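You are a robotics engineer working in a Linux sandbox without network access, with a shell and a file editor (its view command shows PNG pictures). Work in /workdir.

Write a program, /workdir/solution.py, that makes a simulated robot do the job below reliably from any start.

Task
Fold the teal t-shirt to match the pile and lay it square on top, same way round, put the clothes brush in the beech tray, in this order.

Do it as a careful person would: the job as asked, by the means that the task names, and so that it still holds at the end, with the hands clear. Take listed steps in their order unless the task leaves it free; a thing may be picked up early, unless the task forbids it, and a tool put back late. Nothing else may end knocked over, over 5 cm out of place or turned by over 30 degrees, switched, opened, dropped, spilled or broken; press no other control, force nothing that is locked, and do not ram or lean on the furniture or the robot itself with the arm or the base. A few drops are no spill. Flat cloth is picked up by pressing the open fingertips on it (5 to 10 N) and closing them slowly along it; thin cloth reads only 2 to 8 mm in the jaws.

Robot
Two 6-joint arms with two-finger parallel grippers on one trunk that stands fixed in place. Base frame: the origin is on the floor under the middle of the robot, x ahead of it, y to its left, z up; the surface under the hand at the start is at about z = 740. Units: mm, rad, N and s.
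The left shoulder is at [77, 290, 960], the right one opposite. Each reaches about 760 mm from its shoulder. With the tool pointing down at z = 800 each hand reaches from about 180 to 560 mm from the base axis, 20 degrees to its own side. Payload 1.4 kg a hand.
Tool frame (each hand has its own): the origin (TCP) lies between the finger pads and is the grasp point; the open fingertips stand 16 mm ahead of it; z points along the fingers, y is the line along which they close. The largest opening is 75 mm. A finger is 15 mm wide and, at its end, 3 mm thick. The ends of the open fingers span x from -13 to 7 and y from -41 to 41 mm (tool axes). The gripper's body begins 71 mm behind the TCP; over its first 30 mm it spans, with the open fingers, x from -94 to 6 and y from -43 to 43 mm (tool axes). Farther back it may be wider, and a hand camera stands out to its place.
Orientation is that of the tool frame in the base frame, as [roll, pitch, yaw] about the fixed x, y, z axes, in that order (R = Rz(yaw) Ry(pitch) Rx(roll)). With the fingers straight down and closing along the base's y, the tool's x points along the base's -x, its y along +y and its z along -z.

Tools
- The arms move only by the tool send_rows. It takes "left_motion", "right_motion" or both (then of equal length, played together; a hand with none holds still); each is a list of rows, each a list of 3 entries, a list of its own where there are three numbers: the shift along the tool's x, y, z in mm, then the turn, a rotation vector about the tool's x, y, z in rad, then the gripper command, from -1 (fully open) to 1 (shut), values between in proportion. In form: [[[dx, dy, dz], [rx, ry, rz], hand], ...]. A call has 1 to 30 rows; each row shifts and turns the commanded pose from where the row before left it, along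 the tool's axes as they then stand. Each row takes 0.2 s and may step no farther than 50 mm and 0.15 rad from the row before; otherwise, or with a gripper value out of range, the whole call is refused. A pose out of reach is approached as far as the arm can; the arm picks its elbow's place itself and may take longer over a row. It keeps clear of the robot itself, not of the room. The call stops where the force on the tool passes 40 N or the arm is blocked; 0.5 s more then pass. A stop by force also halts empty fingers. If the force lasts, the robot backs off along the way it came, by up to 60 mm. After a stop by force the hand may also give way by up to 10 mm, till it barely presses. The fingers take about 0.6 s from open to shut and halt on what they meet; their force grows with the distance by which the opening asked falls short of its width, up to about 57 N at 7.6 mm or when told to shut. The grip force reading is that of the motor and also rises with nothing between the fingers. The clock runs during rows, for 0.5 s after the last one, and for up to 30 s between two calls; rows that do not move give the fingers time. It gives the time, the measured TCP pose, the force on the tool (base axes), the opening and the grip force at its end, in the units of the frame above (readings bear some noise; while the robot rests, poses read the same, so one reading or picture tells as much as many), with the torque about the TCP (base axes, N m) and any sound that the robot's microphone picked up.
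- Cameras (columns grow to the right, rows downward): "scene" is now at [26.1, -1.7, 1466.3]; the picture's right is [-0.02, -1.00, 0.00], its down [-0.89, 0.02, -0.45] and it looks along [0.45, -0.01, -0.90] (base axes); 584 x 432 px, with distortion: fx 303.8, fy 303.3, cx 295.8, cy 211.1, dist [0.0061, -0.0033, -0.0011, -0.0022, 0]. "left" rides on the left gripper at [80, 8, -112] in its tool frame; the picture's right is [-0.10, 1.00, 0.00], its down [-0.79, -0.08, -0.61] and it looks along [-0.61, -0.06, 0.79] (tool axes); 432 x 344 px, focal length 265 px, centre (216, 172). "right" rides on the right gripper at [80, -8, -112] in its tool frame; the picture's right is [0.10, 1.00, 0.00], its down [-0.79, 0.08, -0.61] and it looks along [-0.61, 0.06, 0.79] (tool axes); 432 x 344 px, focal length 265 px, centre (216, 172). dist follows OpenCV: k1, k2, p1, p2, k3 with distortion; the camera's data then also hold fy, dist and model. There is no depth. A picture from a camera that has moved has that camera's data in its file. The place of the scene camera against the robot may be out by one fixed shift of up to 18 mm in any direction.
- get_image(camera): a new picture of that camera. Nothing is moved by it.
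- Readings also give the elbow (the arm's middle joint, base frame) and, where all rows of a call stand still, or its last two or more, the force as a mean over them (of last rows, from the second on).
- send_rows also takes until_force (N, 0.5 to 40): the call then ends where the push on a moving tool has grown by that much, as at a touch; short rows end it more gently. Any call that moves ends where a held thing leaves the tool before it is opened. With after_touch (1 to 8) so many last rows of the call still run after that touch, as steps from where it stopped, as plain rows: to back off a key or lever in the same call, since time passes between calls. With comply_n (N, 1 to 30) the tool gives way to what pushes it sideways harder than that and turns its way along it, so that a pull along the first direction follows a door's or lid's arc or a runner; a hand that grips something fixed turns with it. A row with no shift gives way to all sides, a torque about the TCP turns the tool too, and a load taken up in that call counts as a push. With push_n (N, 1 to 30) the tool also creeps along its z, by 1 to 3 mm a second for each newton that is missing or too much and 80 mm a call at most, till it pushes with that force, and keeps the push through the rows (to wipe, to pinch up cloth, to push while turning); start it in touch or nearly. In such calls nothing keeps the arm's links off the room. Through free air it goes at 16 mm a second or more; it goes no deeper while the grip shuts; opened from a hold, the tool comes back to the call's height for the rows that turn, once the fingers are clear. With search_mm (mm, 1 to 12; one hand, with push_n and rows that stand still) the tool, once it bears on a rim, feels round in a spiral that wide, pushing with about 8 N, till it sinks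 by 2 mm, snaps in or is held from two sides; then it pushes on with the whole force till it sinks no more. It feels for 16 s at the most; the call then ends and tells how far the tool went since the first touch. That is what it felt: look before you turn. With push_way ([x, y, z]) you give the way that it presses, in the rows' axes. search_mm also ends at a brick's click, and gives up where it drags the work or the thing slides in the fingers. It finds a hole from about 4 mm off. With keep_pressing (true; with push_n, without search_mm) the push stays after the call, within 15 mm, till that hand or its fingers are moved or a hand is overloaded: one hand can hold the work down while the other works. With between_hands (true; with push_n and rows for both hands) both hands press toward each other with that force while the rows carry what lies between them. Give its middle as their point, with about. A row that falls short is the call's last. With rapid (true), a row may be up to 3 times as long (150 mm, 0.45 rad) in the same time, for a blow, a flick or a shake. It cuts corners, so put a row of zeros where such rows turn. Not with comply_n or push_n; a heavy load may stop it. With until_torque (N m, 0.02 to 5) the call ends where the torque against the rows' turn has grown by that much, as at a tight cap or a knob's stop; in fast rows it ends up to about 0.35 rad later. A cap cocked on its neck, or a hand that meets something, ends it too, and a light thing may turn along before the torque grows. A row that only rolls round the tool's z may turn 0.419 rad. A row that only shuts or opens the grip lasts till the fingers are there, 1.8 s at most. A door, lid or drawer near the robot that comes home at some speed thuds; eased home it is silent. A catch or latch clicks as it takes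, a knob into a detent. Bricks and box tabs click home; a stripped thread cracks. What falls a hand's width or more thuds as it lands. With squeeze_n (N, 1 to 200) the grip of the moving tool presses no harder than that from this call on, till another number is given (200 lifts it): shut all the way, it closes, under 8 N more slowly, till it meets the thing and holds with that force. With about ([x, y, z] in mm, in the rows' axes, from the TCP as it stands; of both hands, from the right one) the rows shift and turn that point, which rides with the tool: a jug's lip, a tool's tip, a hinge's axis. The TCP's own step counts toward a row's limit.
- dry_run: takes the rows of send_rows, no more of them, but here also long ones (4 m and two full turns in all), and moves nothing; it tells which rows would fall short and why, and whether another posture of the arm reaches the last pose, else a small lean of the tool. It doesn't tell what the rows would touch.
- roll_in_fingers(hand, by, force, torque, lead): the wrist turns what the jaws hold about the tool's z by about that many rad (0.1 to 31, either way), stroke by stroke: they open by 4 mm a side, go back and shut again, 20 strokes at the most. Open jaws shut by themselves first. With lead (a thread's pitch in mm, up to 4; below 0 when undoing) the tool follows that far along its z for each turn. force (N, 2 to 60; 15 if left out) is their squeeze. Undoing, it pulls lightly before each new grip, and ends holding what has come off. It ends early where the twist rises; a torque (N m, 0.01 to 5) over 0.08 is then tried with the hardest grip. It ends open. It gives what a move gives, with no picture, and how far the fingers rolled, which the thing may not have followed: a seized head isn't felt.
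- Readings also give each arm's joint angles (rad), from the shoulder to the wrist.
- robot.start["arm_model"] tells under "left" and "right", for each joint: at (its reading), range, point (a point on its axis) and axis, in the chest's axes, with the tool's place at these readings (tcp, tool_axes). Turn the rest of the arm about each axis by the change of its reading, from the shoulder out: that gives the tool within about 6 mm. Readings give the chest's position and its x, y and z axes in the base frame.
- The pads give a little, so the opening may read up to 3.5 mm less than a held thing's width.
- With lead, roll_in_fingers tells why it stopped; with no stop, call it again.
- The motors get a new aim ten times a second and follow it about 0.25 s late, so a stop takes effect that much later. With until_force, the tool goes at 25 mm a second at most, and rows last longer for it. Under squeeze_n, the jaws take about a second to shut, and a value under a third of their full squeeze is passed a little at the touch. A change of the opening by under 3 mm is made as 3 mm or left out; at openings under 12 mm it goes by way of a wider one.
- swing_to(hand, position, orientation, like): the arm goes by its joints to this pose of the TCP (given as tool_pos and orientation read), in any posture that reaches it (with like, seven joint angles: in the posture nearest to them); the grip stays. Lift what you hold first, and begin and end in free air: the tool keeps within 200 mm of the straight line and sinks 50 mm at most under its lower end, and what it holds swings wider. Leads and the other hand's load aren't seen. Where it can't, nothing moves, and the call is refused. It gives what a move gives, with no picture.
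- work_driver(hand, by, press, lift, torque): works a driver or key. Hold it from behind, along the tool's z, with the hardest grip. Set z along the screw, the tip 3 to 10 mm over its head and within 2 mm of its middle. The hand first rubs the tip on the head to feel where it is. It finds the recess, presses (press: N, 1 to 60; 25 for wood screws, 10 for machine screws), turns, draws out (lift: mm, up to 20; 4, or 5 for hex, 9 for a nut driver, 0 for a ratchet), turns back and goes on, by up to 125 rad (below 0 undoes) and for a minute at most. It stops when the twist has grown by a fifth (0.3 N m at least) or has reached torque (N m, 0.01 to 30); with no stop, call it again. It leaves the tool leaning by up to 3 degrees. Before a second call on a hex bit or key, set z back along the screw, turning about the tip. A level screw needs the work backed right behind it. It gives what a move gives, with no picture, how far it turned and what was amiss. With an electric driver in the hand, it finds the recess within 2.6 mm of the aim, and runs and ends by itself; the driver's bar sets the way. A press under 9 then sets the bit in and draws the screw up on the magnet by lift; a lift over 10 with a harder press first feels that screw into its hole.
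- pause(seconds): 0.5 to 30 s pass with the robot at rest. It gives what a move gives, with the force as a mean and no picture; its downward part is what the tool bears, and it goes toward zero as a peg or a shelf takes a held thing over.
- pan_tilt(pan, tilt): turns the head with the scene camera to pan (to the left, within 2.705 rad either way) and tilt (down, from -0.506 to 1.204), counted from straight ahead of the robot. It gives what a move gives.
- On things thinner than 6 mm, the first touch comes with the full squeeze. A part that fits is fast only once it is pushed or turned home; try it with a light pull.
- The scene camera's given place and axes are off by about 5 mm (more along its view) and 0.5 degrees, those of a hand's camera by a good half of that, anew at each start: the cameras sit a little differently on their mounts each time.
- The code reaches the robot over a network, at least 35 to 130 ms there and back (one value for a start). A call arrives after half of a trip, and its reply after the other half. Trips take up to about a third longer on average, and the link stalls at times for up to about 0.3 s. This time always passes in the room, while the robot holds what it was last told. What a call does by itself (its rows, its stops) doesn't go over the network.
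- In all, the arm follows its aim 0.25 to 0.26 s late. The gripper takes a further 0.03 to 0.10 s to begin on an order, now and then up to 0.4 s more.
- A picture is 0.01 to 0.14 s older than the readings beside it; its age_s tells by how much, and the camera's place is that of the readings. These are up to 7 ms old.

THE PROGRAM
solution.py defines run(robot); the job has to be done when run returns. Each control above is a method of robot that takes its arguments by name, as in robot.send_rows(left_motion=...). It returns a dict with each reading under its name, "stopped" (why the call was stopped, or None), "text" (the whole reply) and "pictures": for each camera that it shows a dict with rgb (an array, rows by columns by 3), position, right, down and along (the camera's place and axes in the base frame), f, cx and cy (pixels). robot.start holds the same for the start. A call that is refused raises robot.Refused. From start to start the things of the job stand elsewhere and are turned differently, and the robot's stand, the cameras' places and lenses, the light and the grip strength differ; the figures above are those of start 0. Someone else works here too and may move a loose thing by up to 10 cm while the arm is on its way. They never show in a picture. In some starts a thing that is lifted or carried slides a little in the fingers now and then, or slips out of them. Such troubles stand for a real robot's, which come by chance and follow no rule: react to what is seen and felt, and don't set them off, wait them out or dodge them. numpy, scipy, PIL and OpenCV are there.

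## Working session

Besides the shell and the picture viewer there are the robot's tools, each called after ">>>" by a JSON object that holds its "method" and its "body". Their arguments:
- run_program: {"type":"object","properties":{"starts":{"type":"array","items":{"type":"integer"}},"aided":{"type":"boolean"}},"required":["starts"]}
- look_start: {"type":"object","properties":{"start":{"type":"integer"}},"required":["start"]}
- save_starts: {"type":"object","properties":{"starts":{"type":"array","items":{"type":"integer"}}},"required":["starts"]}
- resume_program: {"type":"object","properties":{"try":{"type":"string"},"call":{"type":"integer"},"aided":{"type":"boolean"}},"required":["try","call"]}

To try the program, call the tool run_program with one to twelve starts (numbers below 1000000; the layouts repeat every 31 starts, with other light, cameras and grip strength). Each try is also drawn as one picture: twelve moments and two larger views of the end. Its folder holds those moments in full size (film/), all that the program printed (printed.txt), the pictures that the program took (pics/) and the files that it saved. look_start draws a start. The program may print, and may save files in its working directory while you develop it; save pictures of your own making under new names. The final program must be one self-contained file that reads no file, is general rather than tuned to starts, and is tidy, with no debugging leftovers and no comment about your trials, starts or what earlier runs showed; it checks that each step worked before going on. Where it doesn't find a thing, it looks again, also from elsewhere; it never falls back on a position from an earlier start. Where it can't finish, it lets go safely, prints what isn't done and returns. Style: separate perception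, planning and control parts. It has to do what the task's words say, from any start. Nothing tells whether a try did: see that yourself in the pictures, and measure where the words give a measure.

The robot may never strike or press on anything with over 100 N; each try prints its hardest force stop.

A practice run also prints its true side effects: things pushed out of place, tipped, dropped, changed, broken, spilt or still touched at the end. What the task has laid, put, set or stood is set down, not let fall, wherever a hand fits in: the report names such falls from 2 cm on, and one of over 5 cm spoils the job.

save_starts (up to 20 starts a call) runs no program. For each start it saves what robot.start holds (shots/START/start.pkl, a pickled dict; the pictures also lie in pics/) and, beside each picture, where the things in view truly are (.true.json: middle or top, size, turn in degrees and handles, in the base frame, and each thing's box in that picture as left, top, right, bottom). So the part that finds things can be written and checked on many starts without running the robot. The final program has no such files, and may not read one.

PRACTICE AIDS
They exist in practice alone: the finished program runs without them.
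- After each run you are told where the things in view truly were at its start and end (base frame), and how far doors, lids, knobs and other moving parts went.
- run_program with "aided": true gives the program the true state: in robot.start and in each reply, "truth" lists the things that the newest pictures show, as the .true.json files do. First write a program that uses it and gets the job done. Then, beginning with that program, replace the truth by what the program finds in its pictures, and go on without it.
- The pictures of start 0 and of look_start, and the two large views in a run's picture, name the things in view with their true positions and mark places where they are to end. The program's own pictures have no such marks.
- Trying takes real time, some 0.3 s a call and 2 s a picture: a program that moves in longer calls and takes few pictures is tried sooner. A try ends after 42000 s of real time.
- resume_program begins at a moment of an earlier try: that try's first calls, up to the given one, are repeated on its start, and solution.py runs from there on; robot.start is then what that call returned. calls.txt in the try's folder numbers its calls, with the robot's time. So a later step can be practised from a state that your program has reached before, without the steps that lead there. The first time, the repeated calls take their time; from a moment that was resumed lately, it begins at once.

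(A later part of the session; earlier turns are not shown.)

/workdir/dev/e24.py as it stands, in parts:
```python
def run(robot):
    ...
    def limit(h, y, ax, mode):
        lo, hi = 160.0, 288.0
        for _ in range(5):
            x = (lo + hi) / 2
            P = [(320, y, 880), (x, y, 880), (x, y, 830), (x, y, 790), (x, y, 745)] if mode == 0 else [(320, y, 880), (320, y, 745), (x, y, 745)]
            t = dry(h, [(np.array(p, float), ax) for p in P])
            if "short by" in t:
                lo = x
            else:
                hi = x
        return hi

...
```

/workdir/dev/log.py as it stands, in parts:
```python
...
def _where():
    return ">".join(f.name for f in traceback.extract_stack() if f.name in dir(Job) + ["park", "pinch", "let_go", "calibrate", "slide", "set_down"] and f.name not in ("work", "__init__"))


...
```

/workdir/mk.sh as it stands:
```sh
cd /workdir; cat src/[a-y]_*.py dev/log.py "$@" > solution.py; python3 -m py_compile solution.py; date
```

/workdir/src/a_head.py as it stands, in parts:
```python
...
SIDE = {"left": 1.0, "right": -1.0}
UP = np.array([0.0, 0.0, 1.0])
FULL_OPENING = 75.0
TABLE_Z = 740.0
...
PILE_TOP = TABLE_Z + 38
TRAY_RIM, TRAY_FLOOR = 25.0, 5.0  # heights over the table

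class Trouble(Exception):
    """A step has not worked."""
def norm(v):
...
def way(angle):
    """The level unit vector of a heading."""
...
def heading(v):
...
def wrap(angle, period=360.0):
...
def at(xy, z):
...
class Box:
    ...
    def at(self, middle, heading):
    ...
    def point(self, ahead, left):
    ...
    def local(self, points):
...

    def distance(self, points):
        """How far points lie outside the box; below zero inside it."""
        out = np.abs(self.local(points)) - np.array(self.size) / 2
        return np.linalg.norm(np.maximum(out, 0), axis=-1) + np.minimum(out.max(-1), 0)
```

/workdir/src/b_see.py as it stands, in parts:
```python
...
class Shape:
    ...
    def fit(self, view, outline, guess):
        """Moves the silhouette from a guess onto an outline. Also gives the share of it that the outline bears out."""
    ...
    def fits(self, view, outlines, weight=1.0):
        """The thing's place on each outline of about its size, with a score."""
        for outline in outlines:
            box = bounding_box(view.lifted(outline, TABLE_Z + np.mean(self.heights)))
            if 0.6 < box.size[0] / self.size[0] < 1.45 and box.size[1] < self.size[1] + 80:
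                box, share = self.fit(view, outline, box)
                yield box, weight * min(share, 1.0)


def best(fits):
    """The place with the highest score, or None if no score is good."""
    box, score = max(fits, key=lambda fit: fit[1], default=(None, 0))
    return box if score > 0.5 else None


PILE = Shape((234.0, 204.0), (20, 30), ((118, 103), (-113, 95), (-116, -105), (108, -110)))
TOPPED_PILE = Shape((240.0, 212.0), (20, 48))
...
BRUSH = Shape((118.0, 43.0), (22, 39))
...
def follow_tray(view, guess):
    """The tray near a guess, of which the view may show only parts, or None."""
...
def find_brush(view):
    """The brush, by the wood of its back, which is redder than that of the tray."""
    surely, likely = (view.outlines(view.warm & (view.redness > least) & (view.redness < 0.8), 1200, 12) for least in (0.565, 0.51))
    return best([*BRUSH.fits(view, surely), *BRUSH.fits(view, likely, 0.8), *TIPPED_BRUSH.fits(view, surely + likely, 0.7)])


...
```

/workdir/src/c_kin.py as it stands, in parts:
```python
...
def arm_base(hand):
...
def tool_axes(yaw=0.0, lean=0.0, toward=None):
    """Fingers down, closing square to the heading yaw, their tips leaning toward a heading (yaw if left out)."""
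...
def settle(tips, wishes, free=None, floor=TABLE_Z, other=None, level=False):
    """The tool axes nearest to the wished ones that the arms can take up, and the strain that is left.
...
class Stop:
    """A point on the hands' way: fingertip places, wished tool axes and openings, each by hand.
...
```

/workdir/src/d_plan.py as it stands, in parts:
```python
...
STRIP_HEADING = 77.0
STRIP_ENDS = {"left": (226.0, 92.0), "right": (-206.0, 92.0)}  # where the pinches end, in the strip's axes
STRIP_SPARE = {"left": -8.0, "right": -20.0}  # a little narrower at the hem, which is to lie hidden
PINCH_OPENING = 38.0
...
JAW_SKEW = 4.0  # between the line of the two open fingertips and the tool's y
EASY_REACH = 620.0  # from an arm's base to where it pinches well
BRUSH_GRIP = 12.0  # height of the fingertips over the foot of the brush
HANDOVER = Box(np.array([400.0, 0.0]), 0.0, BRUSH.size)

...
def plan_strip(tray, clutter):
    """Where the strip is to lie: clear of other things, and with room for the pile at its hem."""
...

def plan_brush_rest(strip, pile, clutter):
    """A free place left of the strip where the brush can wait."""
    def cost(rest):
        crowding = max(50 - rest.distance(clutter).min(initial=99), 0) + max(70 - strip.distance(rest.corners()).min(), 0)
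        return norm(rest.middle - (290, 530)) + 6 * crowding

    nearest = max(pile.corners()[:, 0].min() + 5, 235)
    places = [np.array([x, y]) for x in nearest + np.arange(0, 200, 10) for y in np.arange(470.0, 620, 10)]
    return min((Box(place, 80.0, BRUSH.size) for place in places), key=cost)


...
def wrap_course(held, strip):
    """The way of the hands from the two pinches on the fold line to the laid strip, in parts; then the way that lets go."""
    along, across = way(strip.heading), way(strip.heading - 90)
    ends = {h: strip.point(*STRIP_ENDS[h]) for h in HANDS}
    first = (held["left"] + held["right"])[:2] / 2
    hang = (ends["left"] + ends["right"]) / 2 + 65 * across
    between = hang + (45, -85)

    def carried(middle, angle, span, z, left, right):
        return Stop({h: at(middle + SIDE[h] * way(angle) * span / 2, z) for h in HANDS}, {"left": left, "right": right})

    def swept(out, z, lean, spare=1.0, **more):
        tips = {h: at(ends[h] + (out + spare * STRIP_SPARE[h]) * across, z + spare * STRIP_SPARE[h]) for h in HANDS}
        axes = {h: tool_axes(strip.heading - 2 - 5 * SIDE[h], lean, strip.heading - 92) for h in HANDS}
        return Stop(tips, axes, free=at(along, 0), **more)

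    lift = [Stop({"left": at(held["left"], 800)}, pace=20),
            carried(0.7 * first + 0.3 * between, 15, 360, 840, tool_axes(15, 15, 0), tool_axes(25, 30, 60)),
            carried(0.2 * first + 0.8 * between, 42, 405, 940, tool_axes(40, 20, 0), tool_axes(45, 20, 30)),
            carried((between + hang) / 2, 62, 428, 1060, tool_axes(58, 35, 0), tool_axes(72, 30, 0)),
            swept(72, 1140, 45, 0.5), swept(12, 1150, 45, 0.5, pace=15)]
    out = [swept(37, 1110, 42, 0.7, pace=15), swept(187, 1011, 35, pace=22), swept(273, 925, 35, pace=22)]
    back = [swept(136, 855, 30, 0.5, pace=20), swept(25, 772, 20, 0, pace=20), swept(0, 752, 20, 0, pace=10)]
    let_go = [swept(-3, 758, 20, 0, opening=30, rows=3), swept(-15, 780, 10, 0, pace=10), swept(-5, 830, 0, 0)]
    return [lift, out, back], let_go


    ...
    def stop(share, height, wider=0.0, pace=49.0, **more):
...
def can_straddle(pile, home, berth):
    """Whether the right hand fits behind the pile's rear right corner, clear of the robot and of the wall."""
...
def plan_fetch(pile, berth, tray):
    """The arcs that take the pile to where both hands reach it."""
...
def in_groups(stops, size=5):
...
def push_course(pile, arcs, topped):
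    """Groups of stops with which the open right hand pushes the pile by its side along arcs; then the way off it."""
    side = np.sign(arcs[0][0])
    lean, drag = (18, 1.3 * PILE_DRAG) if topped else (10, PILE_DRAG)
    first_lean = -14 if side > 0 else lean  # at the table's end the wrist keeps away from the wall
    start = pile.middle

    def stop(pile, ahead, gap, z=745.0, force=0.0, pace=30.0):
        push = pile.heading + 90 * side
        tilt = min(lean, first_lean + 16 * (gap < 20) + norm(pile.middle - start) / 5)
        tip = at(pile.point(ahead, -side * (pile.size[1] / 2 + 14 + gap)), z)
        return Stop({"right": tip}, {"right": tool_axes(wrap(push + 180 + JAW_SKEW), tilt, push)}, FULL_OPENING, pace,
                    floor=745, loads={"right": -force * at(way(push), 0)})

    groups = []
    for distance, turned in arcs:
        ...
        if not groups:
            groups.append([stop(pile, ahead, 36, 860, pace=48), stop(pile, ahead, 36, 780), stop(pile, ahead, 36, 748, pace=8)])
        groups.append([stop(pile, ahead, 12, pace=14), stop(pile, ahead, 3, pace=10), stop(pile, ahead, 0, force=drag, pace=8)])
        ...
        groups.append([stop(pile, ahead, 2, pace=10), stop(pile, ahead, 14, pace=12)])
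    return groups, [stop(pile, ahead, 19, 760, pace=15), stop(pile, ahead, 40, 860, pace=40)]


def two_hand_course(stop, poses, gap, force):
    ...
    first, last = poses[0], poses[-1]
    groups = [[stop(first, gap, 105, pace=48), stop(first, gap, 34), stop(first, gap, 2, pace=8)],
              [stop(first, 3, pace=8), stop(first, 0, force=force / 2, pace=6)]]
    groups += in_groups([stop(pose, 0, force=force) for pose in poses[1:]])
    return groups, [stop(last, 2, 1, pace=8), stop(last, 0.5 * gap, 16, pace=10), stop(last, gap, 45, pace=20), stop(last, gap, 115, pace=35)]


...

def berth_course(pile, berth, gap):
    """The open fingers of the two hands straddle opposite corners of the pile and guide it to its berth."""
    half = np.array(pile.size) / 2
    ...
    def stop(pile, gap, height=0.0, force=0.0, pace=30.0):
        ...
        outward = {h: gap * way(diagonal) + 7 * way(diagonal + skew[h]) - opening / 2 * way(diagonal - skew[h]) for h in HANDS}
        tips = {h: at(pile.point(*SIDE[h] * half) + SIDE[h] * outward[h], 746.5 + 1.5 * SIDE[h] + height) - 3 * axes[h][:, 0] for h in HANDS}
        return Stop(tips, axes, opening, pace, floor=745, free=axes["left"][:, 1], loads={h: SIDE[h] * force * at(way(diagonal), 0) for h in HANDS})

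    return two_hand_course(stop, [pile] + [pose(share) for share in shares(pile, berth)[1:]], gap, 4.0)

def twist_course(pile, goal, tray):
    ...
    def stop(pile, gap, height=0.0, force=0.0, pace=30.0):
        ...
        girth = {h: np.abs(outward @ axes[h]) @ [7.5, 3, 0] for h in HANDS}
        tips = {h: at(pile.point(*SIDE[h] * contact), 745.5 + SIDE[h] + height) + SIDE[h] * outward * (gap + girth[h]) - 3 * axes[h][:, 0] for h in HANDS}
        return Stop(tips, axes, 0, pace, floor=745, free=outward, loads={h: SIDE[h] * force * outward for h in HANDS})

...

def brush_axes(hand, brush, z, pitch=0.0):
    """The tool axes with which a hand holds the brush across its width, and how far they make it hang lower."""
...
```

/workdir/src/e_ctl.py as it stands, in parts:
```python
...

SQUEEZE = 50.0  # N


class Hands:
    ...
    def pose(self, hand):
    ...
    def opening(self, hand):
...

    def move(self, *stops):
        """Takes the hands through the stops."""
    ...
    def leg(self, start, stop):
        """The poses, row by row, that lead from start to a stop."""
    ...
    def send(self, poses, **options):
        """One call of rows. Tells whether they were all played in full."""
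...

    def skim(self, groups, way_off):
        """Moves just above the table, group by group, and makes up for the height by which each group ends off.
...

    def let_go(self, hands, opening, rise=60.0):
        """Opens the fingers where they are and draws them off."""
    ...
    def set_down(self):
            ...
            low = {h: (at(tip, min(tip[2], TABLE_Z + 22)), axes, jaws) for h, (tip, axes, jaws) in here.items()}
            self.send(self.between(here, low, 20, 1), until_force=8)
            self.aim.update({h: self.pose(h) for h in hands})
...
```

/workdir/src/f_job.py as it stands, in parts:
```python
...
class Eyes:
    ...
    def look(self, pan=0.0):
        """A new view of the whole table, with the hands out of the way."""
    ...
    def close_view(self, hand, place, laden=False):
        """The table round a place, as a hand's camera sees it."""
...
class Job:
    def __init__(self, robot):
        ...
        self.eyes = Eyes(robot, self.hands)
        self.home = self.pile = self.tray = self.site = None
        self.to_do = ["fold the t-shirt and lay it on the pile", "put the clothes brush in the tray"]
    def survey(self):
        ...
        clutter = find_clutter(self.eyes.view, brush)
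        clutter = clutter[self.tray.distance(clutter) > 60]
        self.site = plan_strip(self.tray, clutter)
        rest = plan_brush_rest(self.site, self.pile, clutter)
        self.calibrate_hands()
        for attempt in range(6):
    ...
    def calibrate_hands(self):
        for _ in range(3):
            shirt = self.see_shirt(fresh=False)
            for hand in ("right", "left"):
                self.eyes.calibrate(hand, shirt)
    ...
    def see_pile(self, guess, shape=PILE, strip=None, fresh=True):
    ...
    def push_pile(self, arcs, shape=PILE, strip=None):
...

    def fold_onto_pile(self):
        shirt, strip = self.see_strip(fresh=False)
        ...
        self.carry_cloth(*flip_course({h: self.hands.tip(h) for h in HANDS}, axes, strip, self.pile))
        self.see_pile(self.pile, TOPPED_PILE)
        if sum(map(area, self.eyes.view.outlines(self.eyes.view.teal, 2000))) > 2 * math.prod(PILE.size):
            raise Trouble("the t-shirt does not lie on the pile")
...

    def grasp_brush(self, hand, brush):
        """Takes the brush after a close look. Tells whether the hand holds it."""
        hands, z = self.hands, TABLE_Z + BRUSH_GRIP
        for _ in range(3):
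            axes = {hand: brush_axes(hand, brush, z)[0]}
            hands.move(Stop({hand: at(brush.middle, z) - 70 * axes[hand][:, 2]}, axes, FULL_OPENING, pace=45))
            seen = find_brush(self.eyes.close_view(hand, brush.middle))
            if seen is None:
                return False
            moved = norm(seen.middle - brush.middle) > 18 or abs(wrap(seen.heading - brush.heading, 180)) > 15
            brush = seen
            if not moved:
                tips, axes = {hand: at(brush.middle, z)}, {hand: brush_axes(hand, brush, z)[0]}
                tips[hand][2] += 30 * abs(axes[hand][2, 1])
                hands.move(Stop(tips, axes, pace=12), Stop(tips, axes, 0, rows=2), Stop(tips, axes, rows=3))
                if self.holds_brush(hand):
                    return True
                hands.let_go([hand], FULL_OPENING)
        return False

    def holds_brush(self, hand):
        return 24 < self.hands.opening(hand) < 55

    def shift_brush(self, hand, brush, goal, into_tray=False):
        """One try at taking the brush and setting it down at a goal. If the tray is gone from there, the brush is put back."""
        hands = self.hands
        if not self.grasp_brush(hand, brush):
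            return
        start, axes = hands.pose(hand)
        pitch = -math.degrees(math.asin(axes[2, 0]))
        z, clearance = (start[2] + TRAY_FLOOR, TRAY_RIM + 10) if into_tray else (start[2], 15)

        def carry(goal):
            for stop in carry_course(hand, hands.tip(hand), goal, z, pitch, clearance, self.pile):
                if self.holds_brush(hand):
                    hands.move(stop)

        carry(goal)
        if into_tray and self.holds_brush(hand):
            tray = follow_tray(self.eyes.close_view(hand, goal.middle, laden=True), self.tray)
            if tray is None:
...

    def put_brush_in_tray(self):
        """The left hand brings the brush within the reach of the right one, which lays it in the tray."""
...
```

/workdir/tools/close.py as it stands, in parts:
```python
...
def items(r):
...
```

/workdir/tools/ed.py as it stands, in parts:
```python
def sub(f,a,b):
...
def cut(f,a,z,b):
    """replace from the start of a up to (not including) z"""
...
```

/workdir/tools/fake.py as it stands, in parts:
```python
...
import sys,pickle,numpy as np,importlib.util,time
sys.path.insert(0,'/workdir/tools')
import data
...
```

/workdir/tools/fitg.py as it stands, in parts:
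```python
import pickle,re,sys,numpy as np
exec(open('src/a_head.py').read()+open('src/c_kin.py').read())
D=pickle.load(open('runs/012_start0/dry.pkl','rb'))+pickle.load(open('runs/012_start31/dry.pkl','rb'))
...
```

```bash
cd /workdir && cat > /tmp/e.py <<'E'
import sys;sys.path.insert(0,'/workdir/tools')
from ed import *
B,D,E,F=('src/'+x for x in('b_see.py','d_plan.py','e_ctl.py','f_job.py'))
sub(B,'''                yield box, weight * min(share, 1.0)''','''                if share > 0.5:
                    yield box, weight * min(share, 1.0)''')
sub(B,"on each outline of about its size, with a score","on each outline that suits it, with a score")
cut(B,'def best(fits)','PILE = Shape','''def best(fits):
    """The place with the highest score, or None."""
    return max(fits, key=lambda fit: fit[1], default=(None, 0))[0]


''')
sub(B,'likely, 0.8)','likely, 0.88)');sub(B,'likely, 0.7)','likely, 0.8)')

# planning
sub(D,'{"left": (226.0, 92.0), "right": (-206.0, 92.0)}','{"left": (244.0, 92.0), "right": (-206.0, 92.0)}')
sub(D,'{"left": -8.0, "right": -20.0}','{"left": 2.0, "right": -12.0}')
sub(D,'62, 428, 1060','62, 438, 1060')
sub(D,'EASY_REACH = ','SKIM_Z = TABLE_Z + 5  # the height of the fingertips as they push the pile\nEASY_REACH = ')
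sub(D,'def stop(pile, ahead, gap, z=745.0, force=0.0, pace=30.0):','def stop(pile, ahead, gap, height=0.0, force=0.0, pace=30.0):')
sub(D,'+ 14 + gap)), z)','+ 14 + gap)), SKIM_Z + height)')
sub(D,'floor=745, loads={"right"','floor=SKIM_Z, loads={"right"')
sub(D,'[stop(pile, ahead, 36, 860, pace=48), stop(pile, ahead, 36, 780), stop(pile, ahead, 36, 748, pace=8)]','[stop(pile, ahead, 36, 115, pace=48), stop(pile, ahead, 36, 35), stop(pile, ahead, 30, 6, pace=8)]')
sub(D,'[stop(pile, ahead, 19, 760, pace=15), stop(pile, ahead, 40, 860, pace=40)]','[stop(pile, ahead, 19, 20, pace=15), stop(pile, ahead, 40, 115, pace=40)]')
sub(D,'stop(first, gap, 2, pace=8)],','stop(first, gap, 10, pace=8), stop(first, 0.7 * gap, 6, pace=8)],')
sub(D,'[stop(last, 2, 1, pace=8), stop(last, 0.5 * gap, 16, pace=10)','[stop(last, 2, 4, pace=8), stop(last, 0.5 * gap, 19, pace=10)')
sub(D,'746.5 + 1.5 * SIDE[h] + height','SKIM_Z + height');sub(D,'pace, floor=745, free=axes','pace, floor=SKIM_Z, free=axes')
sub(D,'745.5 + SIDE[h] + height','SKIM_Z + height');sub(D,'pace, floor=745, free=outward','pace, floor=SKIM_Z, free=outward')
cut(D,'def brush_axes',None,'''def brush_stop(hand, brush, z, pitch=0.0, pace=25.0):
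    """The stop at which a hand holds the brush across its width, raised by as much as a lean makes its ends hang lower."""
    wish = tool_axes(brush.heading, pitch)
    hinge = at(way(heading(brush.middle - arm_base(hand)) - 90), 0)
    axes = settle({hand: at(brush.middle, z)}, {hand: wish}, hinge)[0]
    droop = np.abs(brush.axes() @ (axes[hand] @ wish.T)[2, :2]) @ brush.size / 2
    return Stop({hand: at(brush.middle, z + droop)}, axes, pace=pace, free=hinge)


def roll_for(hand, brush):
    return wrap(brush.heading - heading(brush.middle - arm_base(hand)))


def handier(hand, brush, z, pitch=0.0):
    """The brush, headed whichever way round a hand holds it more easily."""
    ways = [brush.at(brush.middle, wrap(brush.heading + turned)) for turned in (0, 180)]
    return min((b for b in ways if abs(roll_for(hand, b)) < 105), key=lambda b: brush_stop(hand, b, z, pitch).tips[hand][2] + abs(roll_for(hand, b)) / 20)


def carry_course(hand, brush, goal, z, pitch, pile, hurdles):
    """The way that takes the held brush to above a goal: round the pile, and low until it nears the points in hurdles.

    z is the height of the fingertips while the brush stands on the table.
    """
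    corners = [brush.middle, goal.middle]
    if pile.distance(np.linspace(*corners, 20)).min() < 90:
        corners.insert(1, pile.point(pile.size[0] / 2 + 90, pile.size[1] / 2 + 100))
    places = np.vstack([brush.middle] + [np.linspace(a, b, int(norm(b - a) / 22) + 2)[1:] for a, b in zip(corners, corners[1:])])
    course, clearance = [], LOW_CARRY
    for place, roll in zip(places, np.linspace(roll_for(hand, brush), roll_for(hand, goal), len(places))):
        if np.linalg.norm(hurdles - place, axis=1).min(initial=np.inf) < 115:
            clearance = HIGH_CARRY
        course.append(brush_stop(hand, brush.at(place, heading(place - arm_base(hand)) + roll), z + clearance, pitch, 25 if course else 10))
    return course
''')
sub(D,'HANDOVER = ','LOW_CARRY, HIGH_CARRY = 15.0, 40.0  # heights of its foot over the table\nHANDOVER = ')

# control
cut(E,'    def skim(self','    def let_go','''    def feel_table(self, stop):
        """The heights at which the fingertips are read when they touch the table under a stop."""
        self.move(replace(stop, tips={h: at(tip, TABLE_Z - 2) for h, tip in stop.tips.items()}, pace=4))
        return {h: self.tip(h)[2] for h in stop.tips}

    def skim(self, groups, way_off):
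        """Moves just above the table, group by group, and makes up for the height by which each group ends off.

        The hands feel for the table at the end of the first group. Where one is kept from its way, both go straight up.
        """
        self.move(*groups[0])
        level = {h: z + 4 - SKIM_Z for h, z in self.feel_table(groups[0][-1]).items()}
        trim = dict(level)
        hindered = max(level.values()) > 15
        for stops in groups[1:]:
            if hindered:
                break
            self.move(*[replace(stop, tips={h: tip + trim[h] * UP for h, tip in stop.tips.items()}) for stop in stops])
            for h, tip in stops[-1].tips.items():
                off = self.tip(h) - tip - level[h] * UP
                hindered |= off[2] > 12 or norm(off) > 30
                if self.lift_force(h) > RUBBING:
                    level[h] = trim[h] = level[h] + off[2] + 2
                else:
                    trim[h] = float(np.clip(trim[h] - off[2] * (0.6 if off[2] > 0 else 0.4), level[h] - 6, level[h] + 3))
        self.move(*([Stop({h: at(self.tip(h), 860) for h in level}, pace=20)] if hindered else way_off))

''')
sub(E,'SQUEEZE = 50.0  # N\n','SQUEEZE = 50.0  # N\nRUBBING = 4.0  # N: the upward force on a hand from which its fingers rub on something\n')
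sub(E,'    def move(self, *stops):','''    def lift_force(self, hand):
        return self.reply[hand + "_ft_force"][2]

    def move(self, *stops):''')

cut(F,'        for _ in range(3):\n            for _ in range(3):\n                if not can_straddle','    def fold_onto_pile','''        for slack in (1.0, 1.4, 2.2):
            for _ in range(3):
                if not can_straddle(self.pile, self.home, berth):
                    self.push_pile(plan_fetch(self.pile, berth, self.tray), strip=strip)
            self.hands.skim(*berth_course(self.pile, berth.at(berth.point(0, 4), berth.heading + 2.5)))
            self.see_pile(berth, strip=strip)
            if berth_miss(self.pile, berth) < slack:
                return
        raise Trouble("the pile could not be brought up to the t-shirt")

''')
sub(D,'def berth_course(pile, berth, gap):','def berth_course(pile, berth):');sub(D,'[1:]], gap, 4.0)','[1:]], 24.0, 4.0)')
sub(D,'def plan_brush_rest','''def berth_miss(pile, berth):
    """How far the pile's collar end and its heading are off its berth, as a share of what does no harm."""
    shift = pile.point(pile.size[0] / 2, 0) - berth.point(berth.size[0] / 2, 0)
    return max(np.abs([*berth.axes() @ shift, wrap(pile.heading - berth.heading)]) / (28, 16, 8))


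def plan_brush_rest''')
sub(F,'''        self.see_pile(self.pile, TOPPED_PILE)
        if sum(''','''        bare = self.pile
        self.see_pile(bare, TOPPED_PILE)
        if norm(self.pile.middle - bare.middle) < 22 and abs(wrap(self.pile.heading - bare.heading)) < 11:
            self.pile = bare  # it has not moved, and was seen better without the shirt
        if sum(''')
sub(F,'''        for _ in range(3):
            if self.pile.local(home''','''        for _ in range(5):
            if self.pile.local(home''')
cut(F,'    def grasp_brush','    def put_brush_in_tray','''    def grasp_brush(self, hand, brush):
        """Takes the brush after a close look. Tells whether the hand holds it."""
        hands, z = self.hands, TABLE_Z + BRUSH_GRIP
        brush = handier(hand, brush, z)
        for _ in range(3):
            axes = brush_stop(hand, brush, z).axes
            hands.move(Stop({hand: at(brush.middle, z) - 70 * axes[hand][:, 2]}, axes, FULL_OPENING, pace=45))
            seen = find_brush(self.eyes.close_view(hand, brush.middle))
            if seen is None:
                return False
            shift, turned = seen.middle - brush.middle, wrap(seen.heading - brush.heading, 180)
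            if norm(shift) > 18 or abs(turned) > 15:
                brush = handier(hand, seen, z)
                continue
            brush = brush.at(seen.middle, brush.heading + turned)
            axes = brush_stop(hand, brush, z).axes
            tips = {hand: at(brush.middle, z + 30 * abs(axes[hand][2, 1]))}
            if hands.lower(Stop(tips, axes)):
                hands.move(Stop(tips, axes, 0, rows=2), Stop(tips, axes, rows=3))
                if self.holds_brush(hand):
                    return True
            hands.let_go([hand], FULL_OPENING)
        return False

    def holds_brush(self, hand):
        return 24 < self.hands.opening(hand) < 55

    def shift_brush(self, hand, brush, goal, into_tray=False):
        """One try at taking the brush and setting it down at a goal. If the tray is gone from there, the brush is put back."""
        hands = self.hands
        if not self.grasp_brush(hand, brush):
            return
        tip, axes = hands.pose(hand)
        origin, z, pitch = brush.at(tip[:2], heading(axes[:2, 1]) - 90), tip[2], -math.degrees(math.asin(axes[2, 0]))
        hurdles = np.vstack([self.clutter, self.tray.rim(50)])

        def carry(start, end):
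            for stops in in_groups(carry_course(hand, start, end, z, pitch, self.pile, hurdles), 9):
                if self.holds_brush(hand):
                    hands.move(*stops)
            return self.holds_brush(hand)

        def lay_in_tray():
            tray = follow_tray(self.eyes.close_view(hand, goal.middle, laden=True), self.tray)
            if tray is None:
                return False
            inside = goal.at(tray.middle, goal.heading + wrap(tray.heading - goal.heading, 180) / 2)
            hands.move(brush_stop(hand, inside, z + HIGH_CARRY - 6, pitch, 10))
            return hands.lower(brush_stop(hand, inside, z + TRAY_FLOOR, pitch))

        goal = handier(hand, goal, z, pitch)
        if carry(origin, goal):
            if not into_tray:
                hands.lower(brush_stop(hand, goal, z, pitch))
            elif not lay_in_tray() and carry(goal, origin):
                hands.lower(brush_stop(hand, origin, z, pitch))
        hands.let_go([hand], BRUSH.size[1] + 14, 70)

''')
sub(F,'self.home = self.pile = self.tray = self.site = None','self.home = self.pile = self.tray = self.clutter = self.site = None')
cut(F,'        clutter = clutter[self.tray','        self.calibrate_hands()','''        self.clutter = clutter[self.tray.distance(clutter) > 60]
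        self.site = plan_strip(self.tray, self.clutter)
        rest = plan_brush_rest(self.site, self.pile, self.clutter)
''')
sub('src/a_head.py','    def distance(self','''    def rim(self, margin=0.0):
        corners = self.corners(margin)
        return np.linspace(corners, np.roll(corners, 1, axis=0), 12).reshape(-1, 2)

    def distance(self''')
sub(E,'    def let_go(self','''    def lower(self, stop):
        """Takes one hand down to a stop, unless it meets something on the way. Tells whether it has got there, or nearly."""
        (hand, tip), = stop.tips.items()
        if not self.send(self.leg({hand: (*self.told[hand], self.jaws[hand])}, replace(stop, pace=5)), until_force=TOUCH):
            self.aim[hand] = self.pose(hand)
        return self.tip(hand)[2] - tip[2] < 12

    def let_go(self''')
sub(E,'RUBBING = ','TOUCH = 8.0  # N\nRUBBING = ');sub(E,'until_force=8','until_force=TOUCH')
sub('src/a_head.py','TRAY_RIM, TRAY_FLOOR = 25.0, 5.0  # heights over the table','TRAY_FLOOR = 5.0  # height over the table')
E
python3 /tmp/e.py && sh mk.sh && cat tools/fake_more.py && (for k in "0 3 9" "2 14 11"; do OMP_NUM_THREADS=1 python3 tools/fake.py $k 2>&1 | grep -E "!!|Error|File|Stopped|== end|tilt" | grep -v "carry_cloth 0.0[345]" > "/tmp/f$k.txt" & done; wait; cat /tmp/f0*9.txt /tmp/f2*11.txt | cut -c1-170)
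```

```text
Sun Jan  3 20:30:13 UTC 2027
S.Calibration.learn=lambda *a:None
hook('follow_tray',lambda old,v,g:g)
def sl(old,self,places,axes,shift,*a):
    print('   slide',{h:p.round() for h,p in places.items()},shift.round());W['drag']=W.get('drag',0)+shift;return old(self,places,axes,shift,*a)
hook('slide',sl,S.Hands)
hook('fold_onto_pile',lambda old,self:(setattr(self.eyes.__class__,'_x',0),_try(old,self))[1],S.Job)
def _try(old,self):
    try: old(self)
    except S.Trouble as t:
        if 'does not lie' not in str(t): raise
   tilt 1 end
== end 0 241.6 cpu 6
   tilt 42 end
== end 3 236.4 cpu 6
   tilt 8 end
== end 9 244.4 cpu 6
   tilt 1 end
== end 2 244.4 cpu 6
   tilt 34 end
== end 14 232.4 cpu 6
   tilt 17 end
== end 11 249.6 cpu 7
```

```bash
cd /workdir && sed -i 's/"slide", "set_down"\]/"slide", "set_down", "feel_table", "lower"]/' dev/log.py && sh mk.sh
```

```text
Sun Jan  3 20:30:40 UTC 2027
```

>>> {"method": "run_program", "body": {"starts": [0,2,7,10,19,11,6,9,15,18,5,93], "aided": true}}

```text
start 0: the program ran to its end; ended at 279 s after 136 calls; force stops 0; side effects: none; picture: runs/040_start0/film.png
truly, at the start (base frame, mm): teal t-shirt middle [384.0, 37.0, 747.0], its own corners (two of the hem, then the upper outer ends) [[220.0, 198.0, 742.0], [202.0, -86.0, 742.0], [418.0, -202.0, 743.0], [496.0, 262.0, 743.0]], the middle of its top edge [573.0, 9.0, 746.0], 67% lying open; clothes brush middle [303.0, 333.0, 756.0], turned 114.0 degrees; tee tray top [519.0, -367.0, 745.0], turned -95.0 degrees; folded teal t-shirt middle [306.0, -395.0, 771.0], turned -91.0 degrees; folded teal t-shirt middle [303.0, -392.0, 750.0], turned -93.0 degrees
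truly, at the end (base frame, mm): teal t-shirt middle [308.0, -382.0, 794.0], its own corners (two of the hem, then the upper outer ends) [[408.0, -365.0, 795.0], [406.0, -461.0, 789.0], [359.0, -331.0, 792.0], [354.0, -429.0, 795.0]], the middle of its top edge [431.0, -382.0, 784.0], 28% lying open; clothes brush middle [514.0, -370.0, 761.0], turned -6.0 degrees; tee tray top [519.0, -367.0, 745.0], turned -95.0 degrees; folded teal t-shirt middle [315.0, -395.0, 771.0], turned -97.0 degrees; folded teal t-shirt middle [320.0, -389.0, 750.0], turned -92.0 degrees; beech tray middle [519.0, -367.0, 752.0], turned -95.0 degrees; wheel knob middle [420.0, 530.0, 749.0], turned -90.0 degrees; yellow slider middle [422.0, 602.0, 757.0], turned -102.0 degrees

start 2: the program ran to its end; ended at 284 s after 142 calls; force stops 0; side effects: none; picture: runs/040_start2/film.png
truly, at the start (base frame, mm): teal t-shirt middle [422.0, 66.0, 747.0], its own corners (two of the hem, then the upper outer ends) [[260.0, 229.0, 742.0], [238.0, -55.0, 742.0], [453.0, -174.0, 742.0], [537.0, 290.0, 742.0]], the middle of its top edge [611.0, 35.0, 746.0], 67% lying open; clothes brush middle [289.0, 319.0, 756.0], turned -147.0 degrees; tee tray top [524.0, -376.0, 745.0], turned -88.0 degrees; folded teal t-shirt middle [313.0, -376.0, 771.0], turned -87.0 degrees; folded teal t-shirt middle [311.0, -371.0, 750.0], turned -90.0 degrees; beech tray middle [524.0, -376.0, 752.0], turned -88.0 degrees
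truly, at the end (base frame, mm): teal t-shirt middle [304.0, -339.0, 789.0], its own corners (two of the hem, then the upper outer ends) [[403.0, -323.0, 787.0], [377.0, -414.0, 789.0], [374.0, -275.0, 790.0], [358.0, -370.0, 792.0]], the middle of its top edge [437.0, -304.0, 779.0], 29% lying open; clothes brush middle [505.0, -397.0, 761.0], turned -178.0 degrees; tee tray top [521.0, -376.0, 745.0], turned -88.0 degrees; folded teal t-shirt middle [324.0, -369.0, 771.0], turned -83.0 degrees; wheel knob middle [420.0, 530.0, 749.0], turned -90.0 degrees; beech tray middle [521.0, -376.0, 752.0], turned -88.0 degrees; yellow slider middle [422.0, 602.0, 757.0], turned -102.0 degrees

start 7: the program ran to its end; ended at 270 s after 130 calls; force stops 0; side effects: none; picture: runs/040_start7/film.png
truly, at the start (base frame, mm): teal t-shirt middle [425.0, 80.0, 747.0], its own corners (two of the hem, then the upper outer ends) [[264.0, 245.0, 742.0], [239.0, -38.0, 743.0], [454.0, -159.0, 744.0], [541.0, 303.0, 743.0]], the middle of its top edge [614.0, 46.0, 746.0], 66% lying open; clothes brush middle [424.0, 396.0, 756.0], turned 6.0 degrees; tee tray top [550.0, -203.0, 745.0], turned -100.0 degrees; wheel knob middle [420.0, 580.0, 749.0], turned -90.0 degrees; folded teal t-shirt middle [307.0, -304.0, 771.0], turned -89.0 degrees; folded teal t-shirt middle [304.0, -301.0, 750.0], turned -92.0 degrees; yellow slider middle [422.0, 652.0, 757.0], turned -102.0 degrees; red slider middle [422.0, 735.0, 757.0], turned -82.0 degrees; stop peg middle [495.0, 680.0, 755.0], turned -90.0 degrees; beech tray middle [550.0, -203.0, 752.0], turned -100.0 degrees; blue slider middle [422.0, 818.0, 757.0], turned -85.0 degrees
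truly, at the end (base frame, mm): teal t-shirt middle [303.0, -293.0, 794.0], its own corners (two of the hem, then the upper outer ends) [[401.0, -291.0, 790.0], [395.0, -354.0, 791.0], [360.0, -255.0, 791.0], [349.0, -344.0, 795.0]], the middle of its top edge [426.0, -306.0, 783.0], 28% lying open; clothes brush middle [547.0, -189.0, 761.0], turned -9.0 degrees; tee tray top [550.0, -203.0, 745.0], turned -100.0 degrees; folded teal t-shirt middle [309.0, -310.0, 771.0], turned -99.0 degrees; folded teal t-shirt middle [315.0, -299.0, 750.0], turned -91.0 degrees; wheel knob middle [420.0, 580.0, 749.0], turned -90.0 degrees; beech tray middle [550.0, -203.0, 752.0], turned -100.0 degrees

start 10: the program ran to its end; ended at 399 s after 226 calls; force stops 0; side effects: none; picture: runs/040_start10/film.png
truly, at the start (base frame, mm): teal t-shirt middle [380.0, 161.0, 747.0], its own corners (two of the hem, then the upper outer ends) [[215.0, 321.0, 742.0], [199.0, 37.0, 742.0], [416.0, -78.0, 742.0], [490.0, 387.0, 742.0]], the middle of its top edge [570.0, 134.0, 746.0], 66% lying open; clothes brush middle [310.0, 463.0, 756.0], turned -21.0 degrees; tee tray top [531.0, -172.0, 745.0], turned -100.0 degrees; folded teal t-shirt middle [312.0, -294.0, 771.0], turned -88.0 degrees; folded teal t-shirt middle [309.0, -290.0, 750.0], turned -91.0 degrees; beech tray middle [531.0, -172.0, 752.0], turned -100.0 degrees
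truly, at the end (base frame, mm): teal t-shirt middle [306.0, -278.0, 793.0], its own corners (two of the hem, then the upper outer ends) [[405.0, -250.0, 796.0], [411.0, -335.0, 788.0], [366.0, -237.0, 792.0], [351.0, -324.0, 795.0]], the middle of its top edge [426.0, -291.0, 783.0], 27% lying open; clothes brush middle [390.0, 72.0, 756.0], turned -83.0 degrees; tee tray top [531.0, -172.0, 745.0], turned -100.0 degrees; folded teal t-shirt middle [311.0, -298.0, 771.0], turned -95.0 degrees; folded teal t-shirt middle [320.0, -288.0, 750.0], turned -89.0 degrees
Stopped: the brush does not lie in the tray.
Not done: put the clothes brush in the tray.

start 19: the program ran to its end; ended at 293 s after 146 calls; force stops 0; side effects: none; picture: runs/040_start19/film.png
truly, at the start (base frame, mm): teal t-shirt middle [464.0, -69.0, 747.0], its own corners (two of the hem, then the upper outer ends) [[301.0, 93.0, 742.0], [281.0, -191.0, 742.0], [496.0, -308.0, 742.0], [577.0, 156.0, 742.0]], the middle of its top edge [653.0, -98.0, 746.0], 66% lying open; clothes brush middle [366.0, 276.0, 756.0], turned -103.0 degrees; folded teal t-shirt middle [362.0, -475.0, 771.0], turned -91.0 degrees; folded teal t-shirt middle [359.0, -473.0, 750.0], turned -94.0 degrees; beech tray middle [623.0, -361.0, 752.0], turned -62.0 degrees; wheel knob middle [470.0, 430.0, 749.0], turned -90.0 degrees
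truly, at the end (base frame, mm): teal t-shirt middle [350.0, -468.0, 790.0], its own corners (two of the hem, then the upper outer ends) [[460.0, -436.0, 789.0], [443.0, -552.0, 792.0], [412.0, -474.0, 787.0], [402.0, -495.0, 791.0]], the middle of its top edge [472.0, -471.0, 783.0], 31% lying open; clothes brush middle [621.0, -370.0, 761.0], turned -165.0 degrees; tee tray top [623.0, -361.0, 745.0], turned -62.0 degrees; wheel knob middle [470.0, 430.0, 749.0], turned -90.0 degrees; yellow slider middle [472.0, 502.0, 757.0], turned -102.0 degrees
The t-shirt lies on the pile, but not quite square.

start 11: the program ran to its end; ended at 312 s after 149 calls; force stops 0; side effects: none; picture: runs/040_start11/film.png
truly, at the start (base frame, mm): teal t-shirt middle [516.0, 96.0, 747.0], its own corners (two of the hem, then the upper outer ends) [[355.0, 260.0, 742.0], [332.0, -24.0, 742.0], [546.0, -144.0, 742.0], [632.0, 320.0, 742.0]], the middle of its top edge [705.0, 65.0, 746.0], 67% lying open; clothes brush middle [431.0, 441.0, 756.0], turned -138.0 degrees; tee tray top [664.0, -284.0, 745.0], turned -102.0 degrees; folded teal t-shirt middle [411.0, -302.0, 771.0], turned -91.0 degrees; folded teal t-shirt middle [408.0, -300.0, 750.0], turned -93.0 degrees
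truly, at the end (base frame, mm): teal t-shirt middle [402.0, -285.0, 788.0], its own corners (two of the hem, then the upper outer ends) [[503.0, -208.0, 778.0], [511.0, -332.0, 780.0], [458.0, -285.0, 787.0], [464.0, -284.0, 789.0]], the middle of its top edge [520.0, -276.0, 769.0], 31% lying open; clothes brush middle [664.0, -280.0, 761.0], turned 165.0 degrees; tee tray top [664.0, -284.0, 745.0], turned -102.0 degrees; folded teal t-shirt middle [382.0, -303.0, 771.0], turned -95.0 degrees

start 6: the program ran to its end; ended at 481 s after 240 calls; force stops 0; side effects: none; picture: runs/040_start6/film.png
truly, at the start (base frame, mm): teal t-shirt middle [453.0, 49.0, 747.0], its own corners (two of the hem, then the upper outer ends) [[303.0, 223.0, 742.0], [261.0, -59.0, 742.0], [467.0, -193.0, 742.0], [583.0, 264.0, 742.0]], the middle of its top edge [639.0, 5.0, 746.0], 67% lying open; clothes brush middle [281.0, 395.0, 756.0], turned 95.0 degrees; tee tray top [619.0, -286.0, 745.0], turned -120.0 degrees; folded teal t-shirt middle [310.0, -354.0, 771.0], turned -92.0 degrees; folded teal t-shirt middle [307.0, -353.0, 750.0], turned -95.0 degrees; wheel knob middle [420.0, 530.0, 749.0], turned -90.0 degrees; beech tray middle [619.0, -286.0, 752.0], turned -120.0 degrees
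truly, at the end (base frame, mm): teal t-shirt middle [326.0, -367.0, 792.0], its own corners (two of the hem, then the upper outer ends) [[427.0, -372.0, 794.0], [418.0, -462.0, 776.0], [365.0, -323.0, 791.0], [373.0, -417.0, 792.0]], the middle of its top edge [443.0, -385.0, 773.0], 29% lying open; clothes brush middle [395.0, -14.0, 756.0], turned 91.0 degrees; tee tray top [578.0, -255.0, 745.0], turned -140.0 degrees; folded teal t-shirt middle [307.0, -365.0, 771.0], turned -107.0 degrees; folded teal t-shirt middle [337.0, -359.0, 750.0], turned -94.0 degrees; wheel knob middle [420.0, 530.0, 749.0], turned -90.0 degrees; yellow slider middle [422.0, 602.0, 757.0], turned -102.0 degrees; beech tray middle [578.0, -255.0, 752.0], turned -140.0 degrees
The t-shirt lies on the pile, but not quite square.
Stopped: the brush does not lie in the tray.
Not done: put the clothes brush in the tray.

start 9: the program ran to its end; ended at 196 s after 112 calls; force stops 0; side effects: none; picture: runs/040_start9/film.png
truly, at the start (base frame, mm): teal t-shirt middle [384.0, -13.0, 747.0], its own corners (two of the hem, then the upper outer ends) [[220.0, 148.0, 742.0], [202.0, -136.0, 742.0], [418.0, -252.0, 743.0], [496.0, 212.0, 743.0]], the middle of its top edge [573.0, -41.0, 746.0], 67% lying open; clothes brush middle [549.0, 315.0, 756.0], turned 99.0 degrees; wheel knob middle [420.0, 480.0, 749.0], turned -90.0 degrees; yellow slider middle [422.0, 552.0, 757.0], turned -102.0 degrees; folded teal t-shirt middle [312.0, -393.0, 771.0], turned -84.0 degrees; red slider middle [422.0, 635.0, 757.0], turned -82.0 degrees; folded teal t-shirt middle [312.0, -386.0, 750.0], turned -86.0 degrees; stop peg middle [495.0, 580.0, 755.0], turned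 -90.0 degrees; blue slider middle [422.0, 718.0, 757.0], turned -85.0 degrees; treat wheel middle [520.0, 680.0, 749.0], turned -90.0 degrees; beech tray middle [609.0, -296.0, 752.0], turned -89.0 degrees
truly, at the end (base frame, mm): teal t-shirt middle [440.0, 215.0, 747.0], its own corners (two of the hem, then the upper outer ends) [[353.0, -28.0, 742.0], [416.0, -39.0, 742.0], [415.0, 356.0, 741.0], [529.0, 339.0, 746.0]], the middle of its top edge [487.0, 422.0, 742.0], 50% lying open; clothes brush middle [281.0, 533.0, 756.0], turned 169.0 degrees; tee tray top [609.0, -296.0, 745.0], turned -89.0 degrees; folded teal t-shirt middle [304.0, -397.0, 771.0], turned -99.0 degrees; folded teal t-shirt middle [301.0, -385.0, 750.0], turned -87.0 degrees; wheel knob middle [420.0, 480.0, 749.0], turned -90.0 degrees; yellow slider middle [422.0, 552.0, 757.0], turned -102.0 degrees
Stopped: the pile is not to be seen.
Not done: fold the t-shirt and lay it on the pile.
Not done: put the clothes brush in the tray.

start 15: the program ran to its end; ended at 524 s after 265 calls; force stops 0; side effects: none; picture: runs/040_start15/film.png
truly, at the start (base frame, mm): teal t-shirt middle [370.0, -20.0, 747.0], its own corners (two of the hem, then the upper outer ends) [[203.0, 137.0, 742.0], [190.0, -147.0, 742.0], [409.0, -259.0, 742.0], [478.0, 207.0, 742.0]], the middle of its top edge [560.0, -45.0, 746.0], 66% lying open; clothes brush middle [351.0, 287.0, 756.0], turned 56.0 degrees; tee tray top [617.0, -312.0, 745.0], turned -53.0 degrees; folded teal t-shirt middle [301.0, -420.0, 771.0], turned -88.0 degrees; folded teal t-shirt middle [298.0, -415.0, 750.0], turned -91.0 degrees; wheel knob middle [420.0, 480.0, 749.0], turned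 -90.0 degrees
truly, at the end (base frame, mm): teal t-shirt middle [293.0, -392.0, 789.0], its own corners (two of the hem, then the upper outer ends) [[393.0, -355.0, 792.0], [394.0, -451.0, 789.0], [355.0, -349.0, 791.0], [340.0, -430.0, 795.0]], the middle of its top edge [418.0, -383.0, 783.0], 28% lying open; clothes brush middle [408.0, 10.0, 756.0], turned 87.0 degrees; tee tray top [617.0, -312.0, 745.0], turned -53.0 degrees; folded teal t-shirt middle [300.0, -430.0, 771.0], turned -94.0 degrees; wheel knob middle [420.0, 480.0, 749.0], turned -90.0 degrees; yellow slider middle [422.0, 552.0, 757.0], turned -102.0 degrees
Stopped: the brush does not lie in the tray.
Not done: put the clothes brush in the tray.

start 18: the program ran to its end; ended at 410 s after 207 calls; force stops 0; side effects: none; picture: runs/040_start18/film.png
truly, at the start (base frame, mm): teal t-shirt middle [384.0, -13.0, 747.0], its own corners (two of the hem, then the upper outer ends) [[220.0, 148.0, 742.0], [202.0, -136.0, 742.0], [418.0, -252.0, 743.0], [496.0, 212.0, 743.0]], the middle of its top edge [573.0, -41.0, 746.0], 67% lying open; clothes brush middle [454.0, 258.0, 756.0], turned 87.0 degrees; wheel knob middle [420.0, 480.0, 749.0], turned -90.0 degrees; folded teal t-shirt middle [305.0, -397.0, 771.0], turned -89.0 degrees; yellow slider middle [422.0, 552.0, 757.0], turned -102.0 degrees; folded teal t-shirt middle [302.0, -393.0, 750.0], turned -92.0 degrees; red slider middle [422.0, 635.0, 757.0], turned -82.0 degrees; stop peg middle [495.0, 580.0, 755.0], turned -90.0 degrees; blue slider middle [422.0, 718.0, 757.0], turned -85.0 degrees; beech tray middle [610.0, -385.0, 752.0], turned -95.0 degrees; treat wheel middle [520.0, 680.0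, 749.0], turned -90.0 degrees
truly, at the end (base frame, mm): teal t-shirt middle [297.0, -383.0, 793.0], its own corners (two of the hem, then the upper outer ends) [[405.0, -377.0, 793.0], [400.0, -446.0, 790.0], [354.0, -341.0, 791.0], [334.0, -432.0, 798.0]], the middle of its top edge [418.0, -388.0, 789.0], 28% lying open; clothes brush middle [613.0, -376.0, 761.0], turned 177.0 degrees; tee tray top [610.0, -385.0, 745.0], turned -95.0 degrees; folded teal t-shirt middle [310.0, -392.0, 750.0], turned -92.0 degrees; wheel knob middle [420.0, 480.0, 749.0], turned -90.0 degrees; yellow slider middle [422.0, 552.0, 757.0], turned -102.0 degrees

start 5: the program ran to its end; ended at 385 s after 189 calls; force stops 0; side effects: none; picture: runs/040_start5/film.png
truly, at the start (base frame, mm): teal t-shirt middle [434.0, 87.0, 747.0], its own corners (two of the hem, then the upper outer ends) [[270.0, 249.0, 742.0], [252.0, -36.0, 742.0], [468.0, -152.0, 743.0], [546.0, 312.0, 743.0]], the middle of its top edge [623.0, 59.0, 746.0], 67% lying open; clothes brush middle [455.0, 420.0, 756.0], turned 103.0 degrees; tee tray top [617.0, -215.0, 745.0], turned -110.0 degrees; folded teal t-shirt middle [361.0, -311.0, 771.0], turned -89.0 degrees; folded teal t-shirt middle [358.0, -307.0, 750.0], turned -91.0 degrees
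truly, at the end (base frame, mm): teal t-shirt middle [364.0, -306.0, 793.0], its own corners (two of the hem, then the upper outer ends) [[467.0, -301.0, 794.0], [453.0, -360.0, 790.0], [434.0, -271.0, 794.0], [401.0, -365.0, 796.0]], the middle of its top edge [484.0, -333.0, 779.0], 28% lying open; clothes brush middle [615.0, -227.0, 761.0], turned 162.0 degrees; tee tray top [617.0, -215.0, 745.0], turned -110.0 degrees; folded teal t-shirt middle [365.0, -313.0, 771.0], turned -102.0 degrees; folded teal t-shirt middle [370.0, -306.0, 750.0], turned -91.0 degrees; wheel knob middle [470.0, 580.0, 749.0], turned -90.0 degrees

start 93: the program ran to its end; ended at 295 s after 147 calls; force stops 0; side effects: none; picture: runs/040_start93/film.png
truly, at the start (base frame, mm): teal t-shirt middle [384.0, 37.0, 747.0], its own corners (two of the hem, then the upper outer ends) [[220.0, 198.0, 742.0], [202.0, -86.0, 742.0], [418.0, -202.0, 743.0], [496.0, 262.0, 743.0]], the middle of its top edge [573.0, 9.0, 746.0], 67% lying open; clothes brush middle [303.0, 333.0, 756.0], turned 114.0 degrees; tee tray top [519.0, -367.0, 745.0], turned -95.0 degrees; folded teal t-shirt middle [306.0, -395.0, 771.0], turned -91.0 degrees; folded teal t-shirt middle [303.0, -392.0, 750.0], turned -93.0 degrees; beech tray middle [519.0, -367.0, 752.0], turned -95.0 degrees
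truly, at the end (base frame, mm): teal t-shirt middle [301.0, -390.0, 792.0], its own corners (two of the hem, then the upper outer ends) [[406.0, -367.0, 792.0], [391.0, -486.0, 791.0], [352.0, -375.0, 788.0], [346.0, -438.0, 791.0]], the middle of its top edge [427.0, -401.0, 783.0], 30% lying open; clothes brush middle [519.0, -372.0, 761.0], turned -5.0 degrees; tee tray top [519.0, -368.0, 745.0], turned -95.0 degrees; folded teal t-shirt middle [317.0, -394.0, 750.0], turned -93.0 degrees; beech tray middle [519.0, -368.0, 752.0], turned -95.0 degrees; wheel knob middle [420.0, 530.0, 749.0], turned -90.0 degrees
The t-shirt lies on the pile, but not quite square.
```

```bash
cd /workdir && python3 tools/rep.py 040 && python3 tools/show.py 040 strip,laid,end -s 0.62 -c 6
```

```text
0: r3.1 l2.4 l4.4 r3.1 | strip 99 102 99 105 gap 26 | top L117 R86 a93,114 fold L102 R88 a-124,-101 neck 114 27 hem 89 98 z45
      berth 8 12 -2 drag 0 0 0 back 7 201 -7/9 205 0 end 9 0 -6/17 4 1 brush 3 -5 0 0 
2: r2.1 r3.2 l2.6 l5.4 r3.0 | strip 142 62 110 90 gap 28 | top L126 R69 a105,116 fold L129 R46 a-113,-132 neck 120 51 hem 84 47 z41
      berth 6 8 -5 drag -1 -0 0 back 27 180 -4/29 182 2 end 11 6 4/21 16 7 brush 20 -17 0 0 
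5: r4.7 l2.7 l2.3 r3.9 | strip 163 42 110 77 gap 22 | top L113 R106 a107,112 fold L107 R83 a-113,-101 neck 121 5 hem 97 96 z41
      berth 6 5 -4 drag 0 0 0 back -4 125 15/-4 131 27 end 4 -2 -13/12 1 0 brush 12 2 0 0 TEXT6
6: r4.2 l3.8 l4.2 r5.2 | strip 111 97 95 101 gap 21 | top L116 R83 a126,146 fold L91 R102 a-97,-70 neck 136 21 hem 117 135 z41
      berth 6 18 -4 drag -23 6 -5 back -37 166 1/-15 187 18 end -3 -11 -15/30 -3 1 brush -15 -302 -5 0 TEXT11
7: r4.8 l3.1 l6.1 r4.2 | strip 126 78 105 86 gap 24 | top L104 R90 a110,109 fold L111 R79 a-120,-105 neck 115 22 hem 88 92 z44
      berth 8 9 -4 drag -1 -0 0 back 9 108 -2/14 124 9 end 2 -6 -10/11 2 1 brush -13 -5 0 0 
9: r4.4 l2.6 | strip 374 -206 144 28 gap 70 | top L827 R-368 a156,112 fold L833 R-387 a-48,-87 neck 53 838 hem -9 55 z-7
      berth 4 15 -1 drag -126 -154 -54 back 9 176 9/-6 177 23 end -8 -3 -15/-11 2 -1 brush -835 -313 -5 0 TEXT1
10: r3.1 l2.9 l3.8 r2.9 | strip 153 53 114 79 gap 26 | top L118 R95 a99,108 fold L113 R74 a-120,-103 neck 114 17 hem 89 103 z44
      berth 7 8 -5 drag 0 0 0 back 4 103 -8/11 109 2 end -1 -4 -7/11 2 2 brush -216 -181 -5 0 TEXT25
11: r3.0 l2.7 l6.0 r4.8 | strip 96 103 114 96 gap 26 | top L129 R94 a118,138 fold L102 R104 a-110,-67 neck 135 39 hem 112 131 z40
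      berth 14 3 -9 drag -26 6 -3 back -72 86 68/-68 125 69 end -29 -2 -4/15 4 2 brush -4 -1 0 0 TEXT1
15: r4.3 l3.3 l6.9 r4.0 | strip 114 89 112 92 gap 27 | top L111 R66 a120,114 fold L129 R44 a-125,-113 neck 114 55 hem 88 95 z40
      berth 7 19 -2 drag 0 0 0 back 31 216 -12/25 220 -2 end -1 -10 -6 brush -379 24 -5 0 TEXT8
18: r4.3 l3.8 l5.3 r2.9 | strip 94 110 99 99 gap 28 | top L90 R103 a108,96 fold L104 R72 a-122,-123 neck 108 8 hem 94 92 z46
      berth 8 4 -2 drag 0 0 0 back 17 209 -3/15 221 6 end 5 5 -3 brush -9 2 0 0 TEXT7
19: r2.9 l2.9 l5.5 r5.5 | strip 107 95 110 101 gap 23 | -
      berth 9 -2 -2 drag 0 0 0 back -8 268 -8/-12 277 3 end  brush 7 -6 0 0 TEXT1
93: r2.2 r3.1 l2.9 l4.3 r3.2 | strip 103 109 98 106 gap 24 | top L121 R106 a101,101 fold L115 R95 a-123,-103 neck 115 21 hem 88 94 z39
      berth 8 1 -2 drag 0 0 0 back 11 199 -3/15 211 7 end 4 -7 -9/14 -1 0 brush 4 0 0 0 
```

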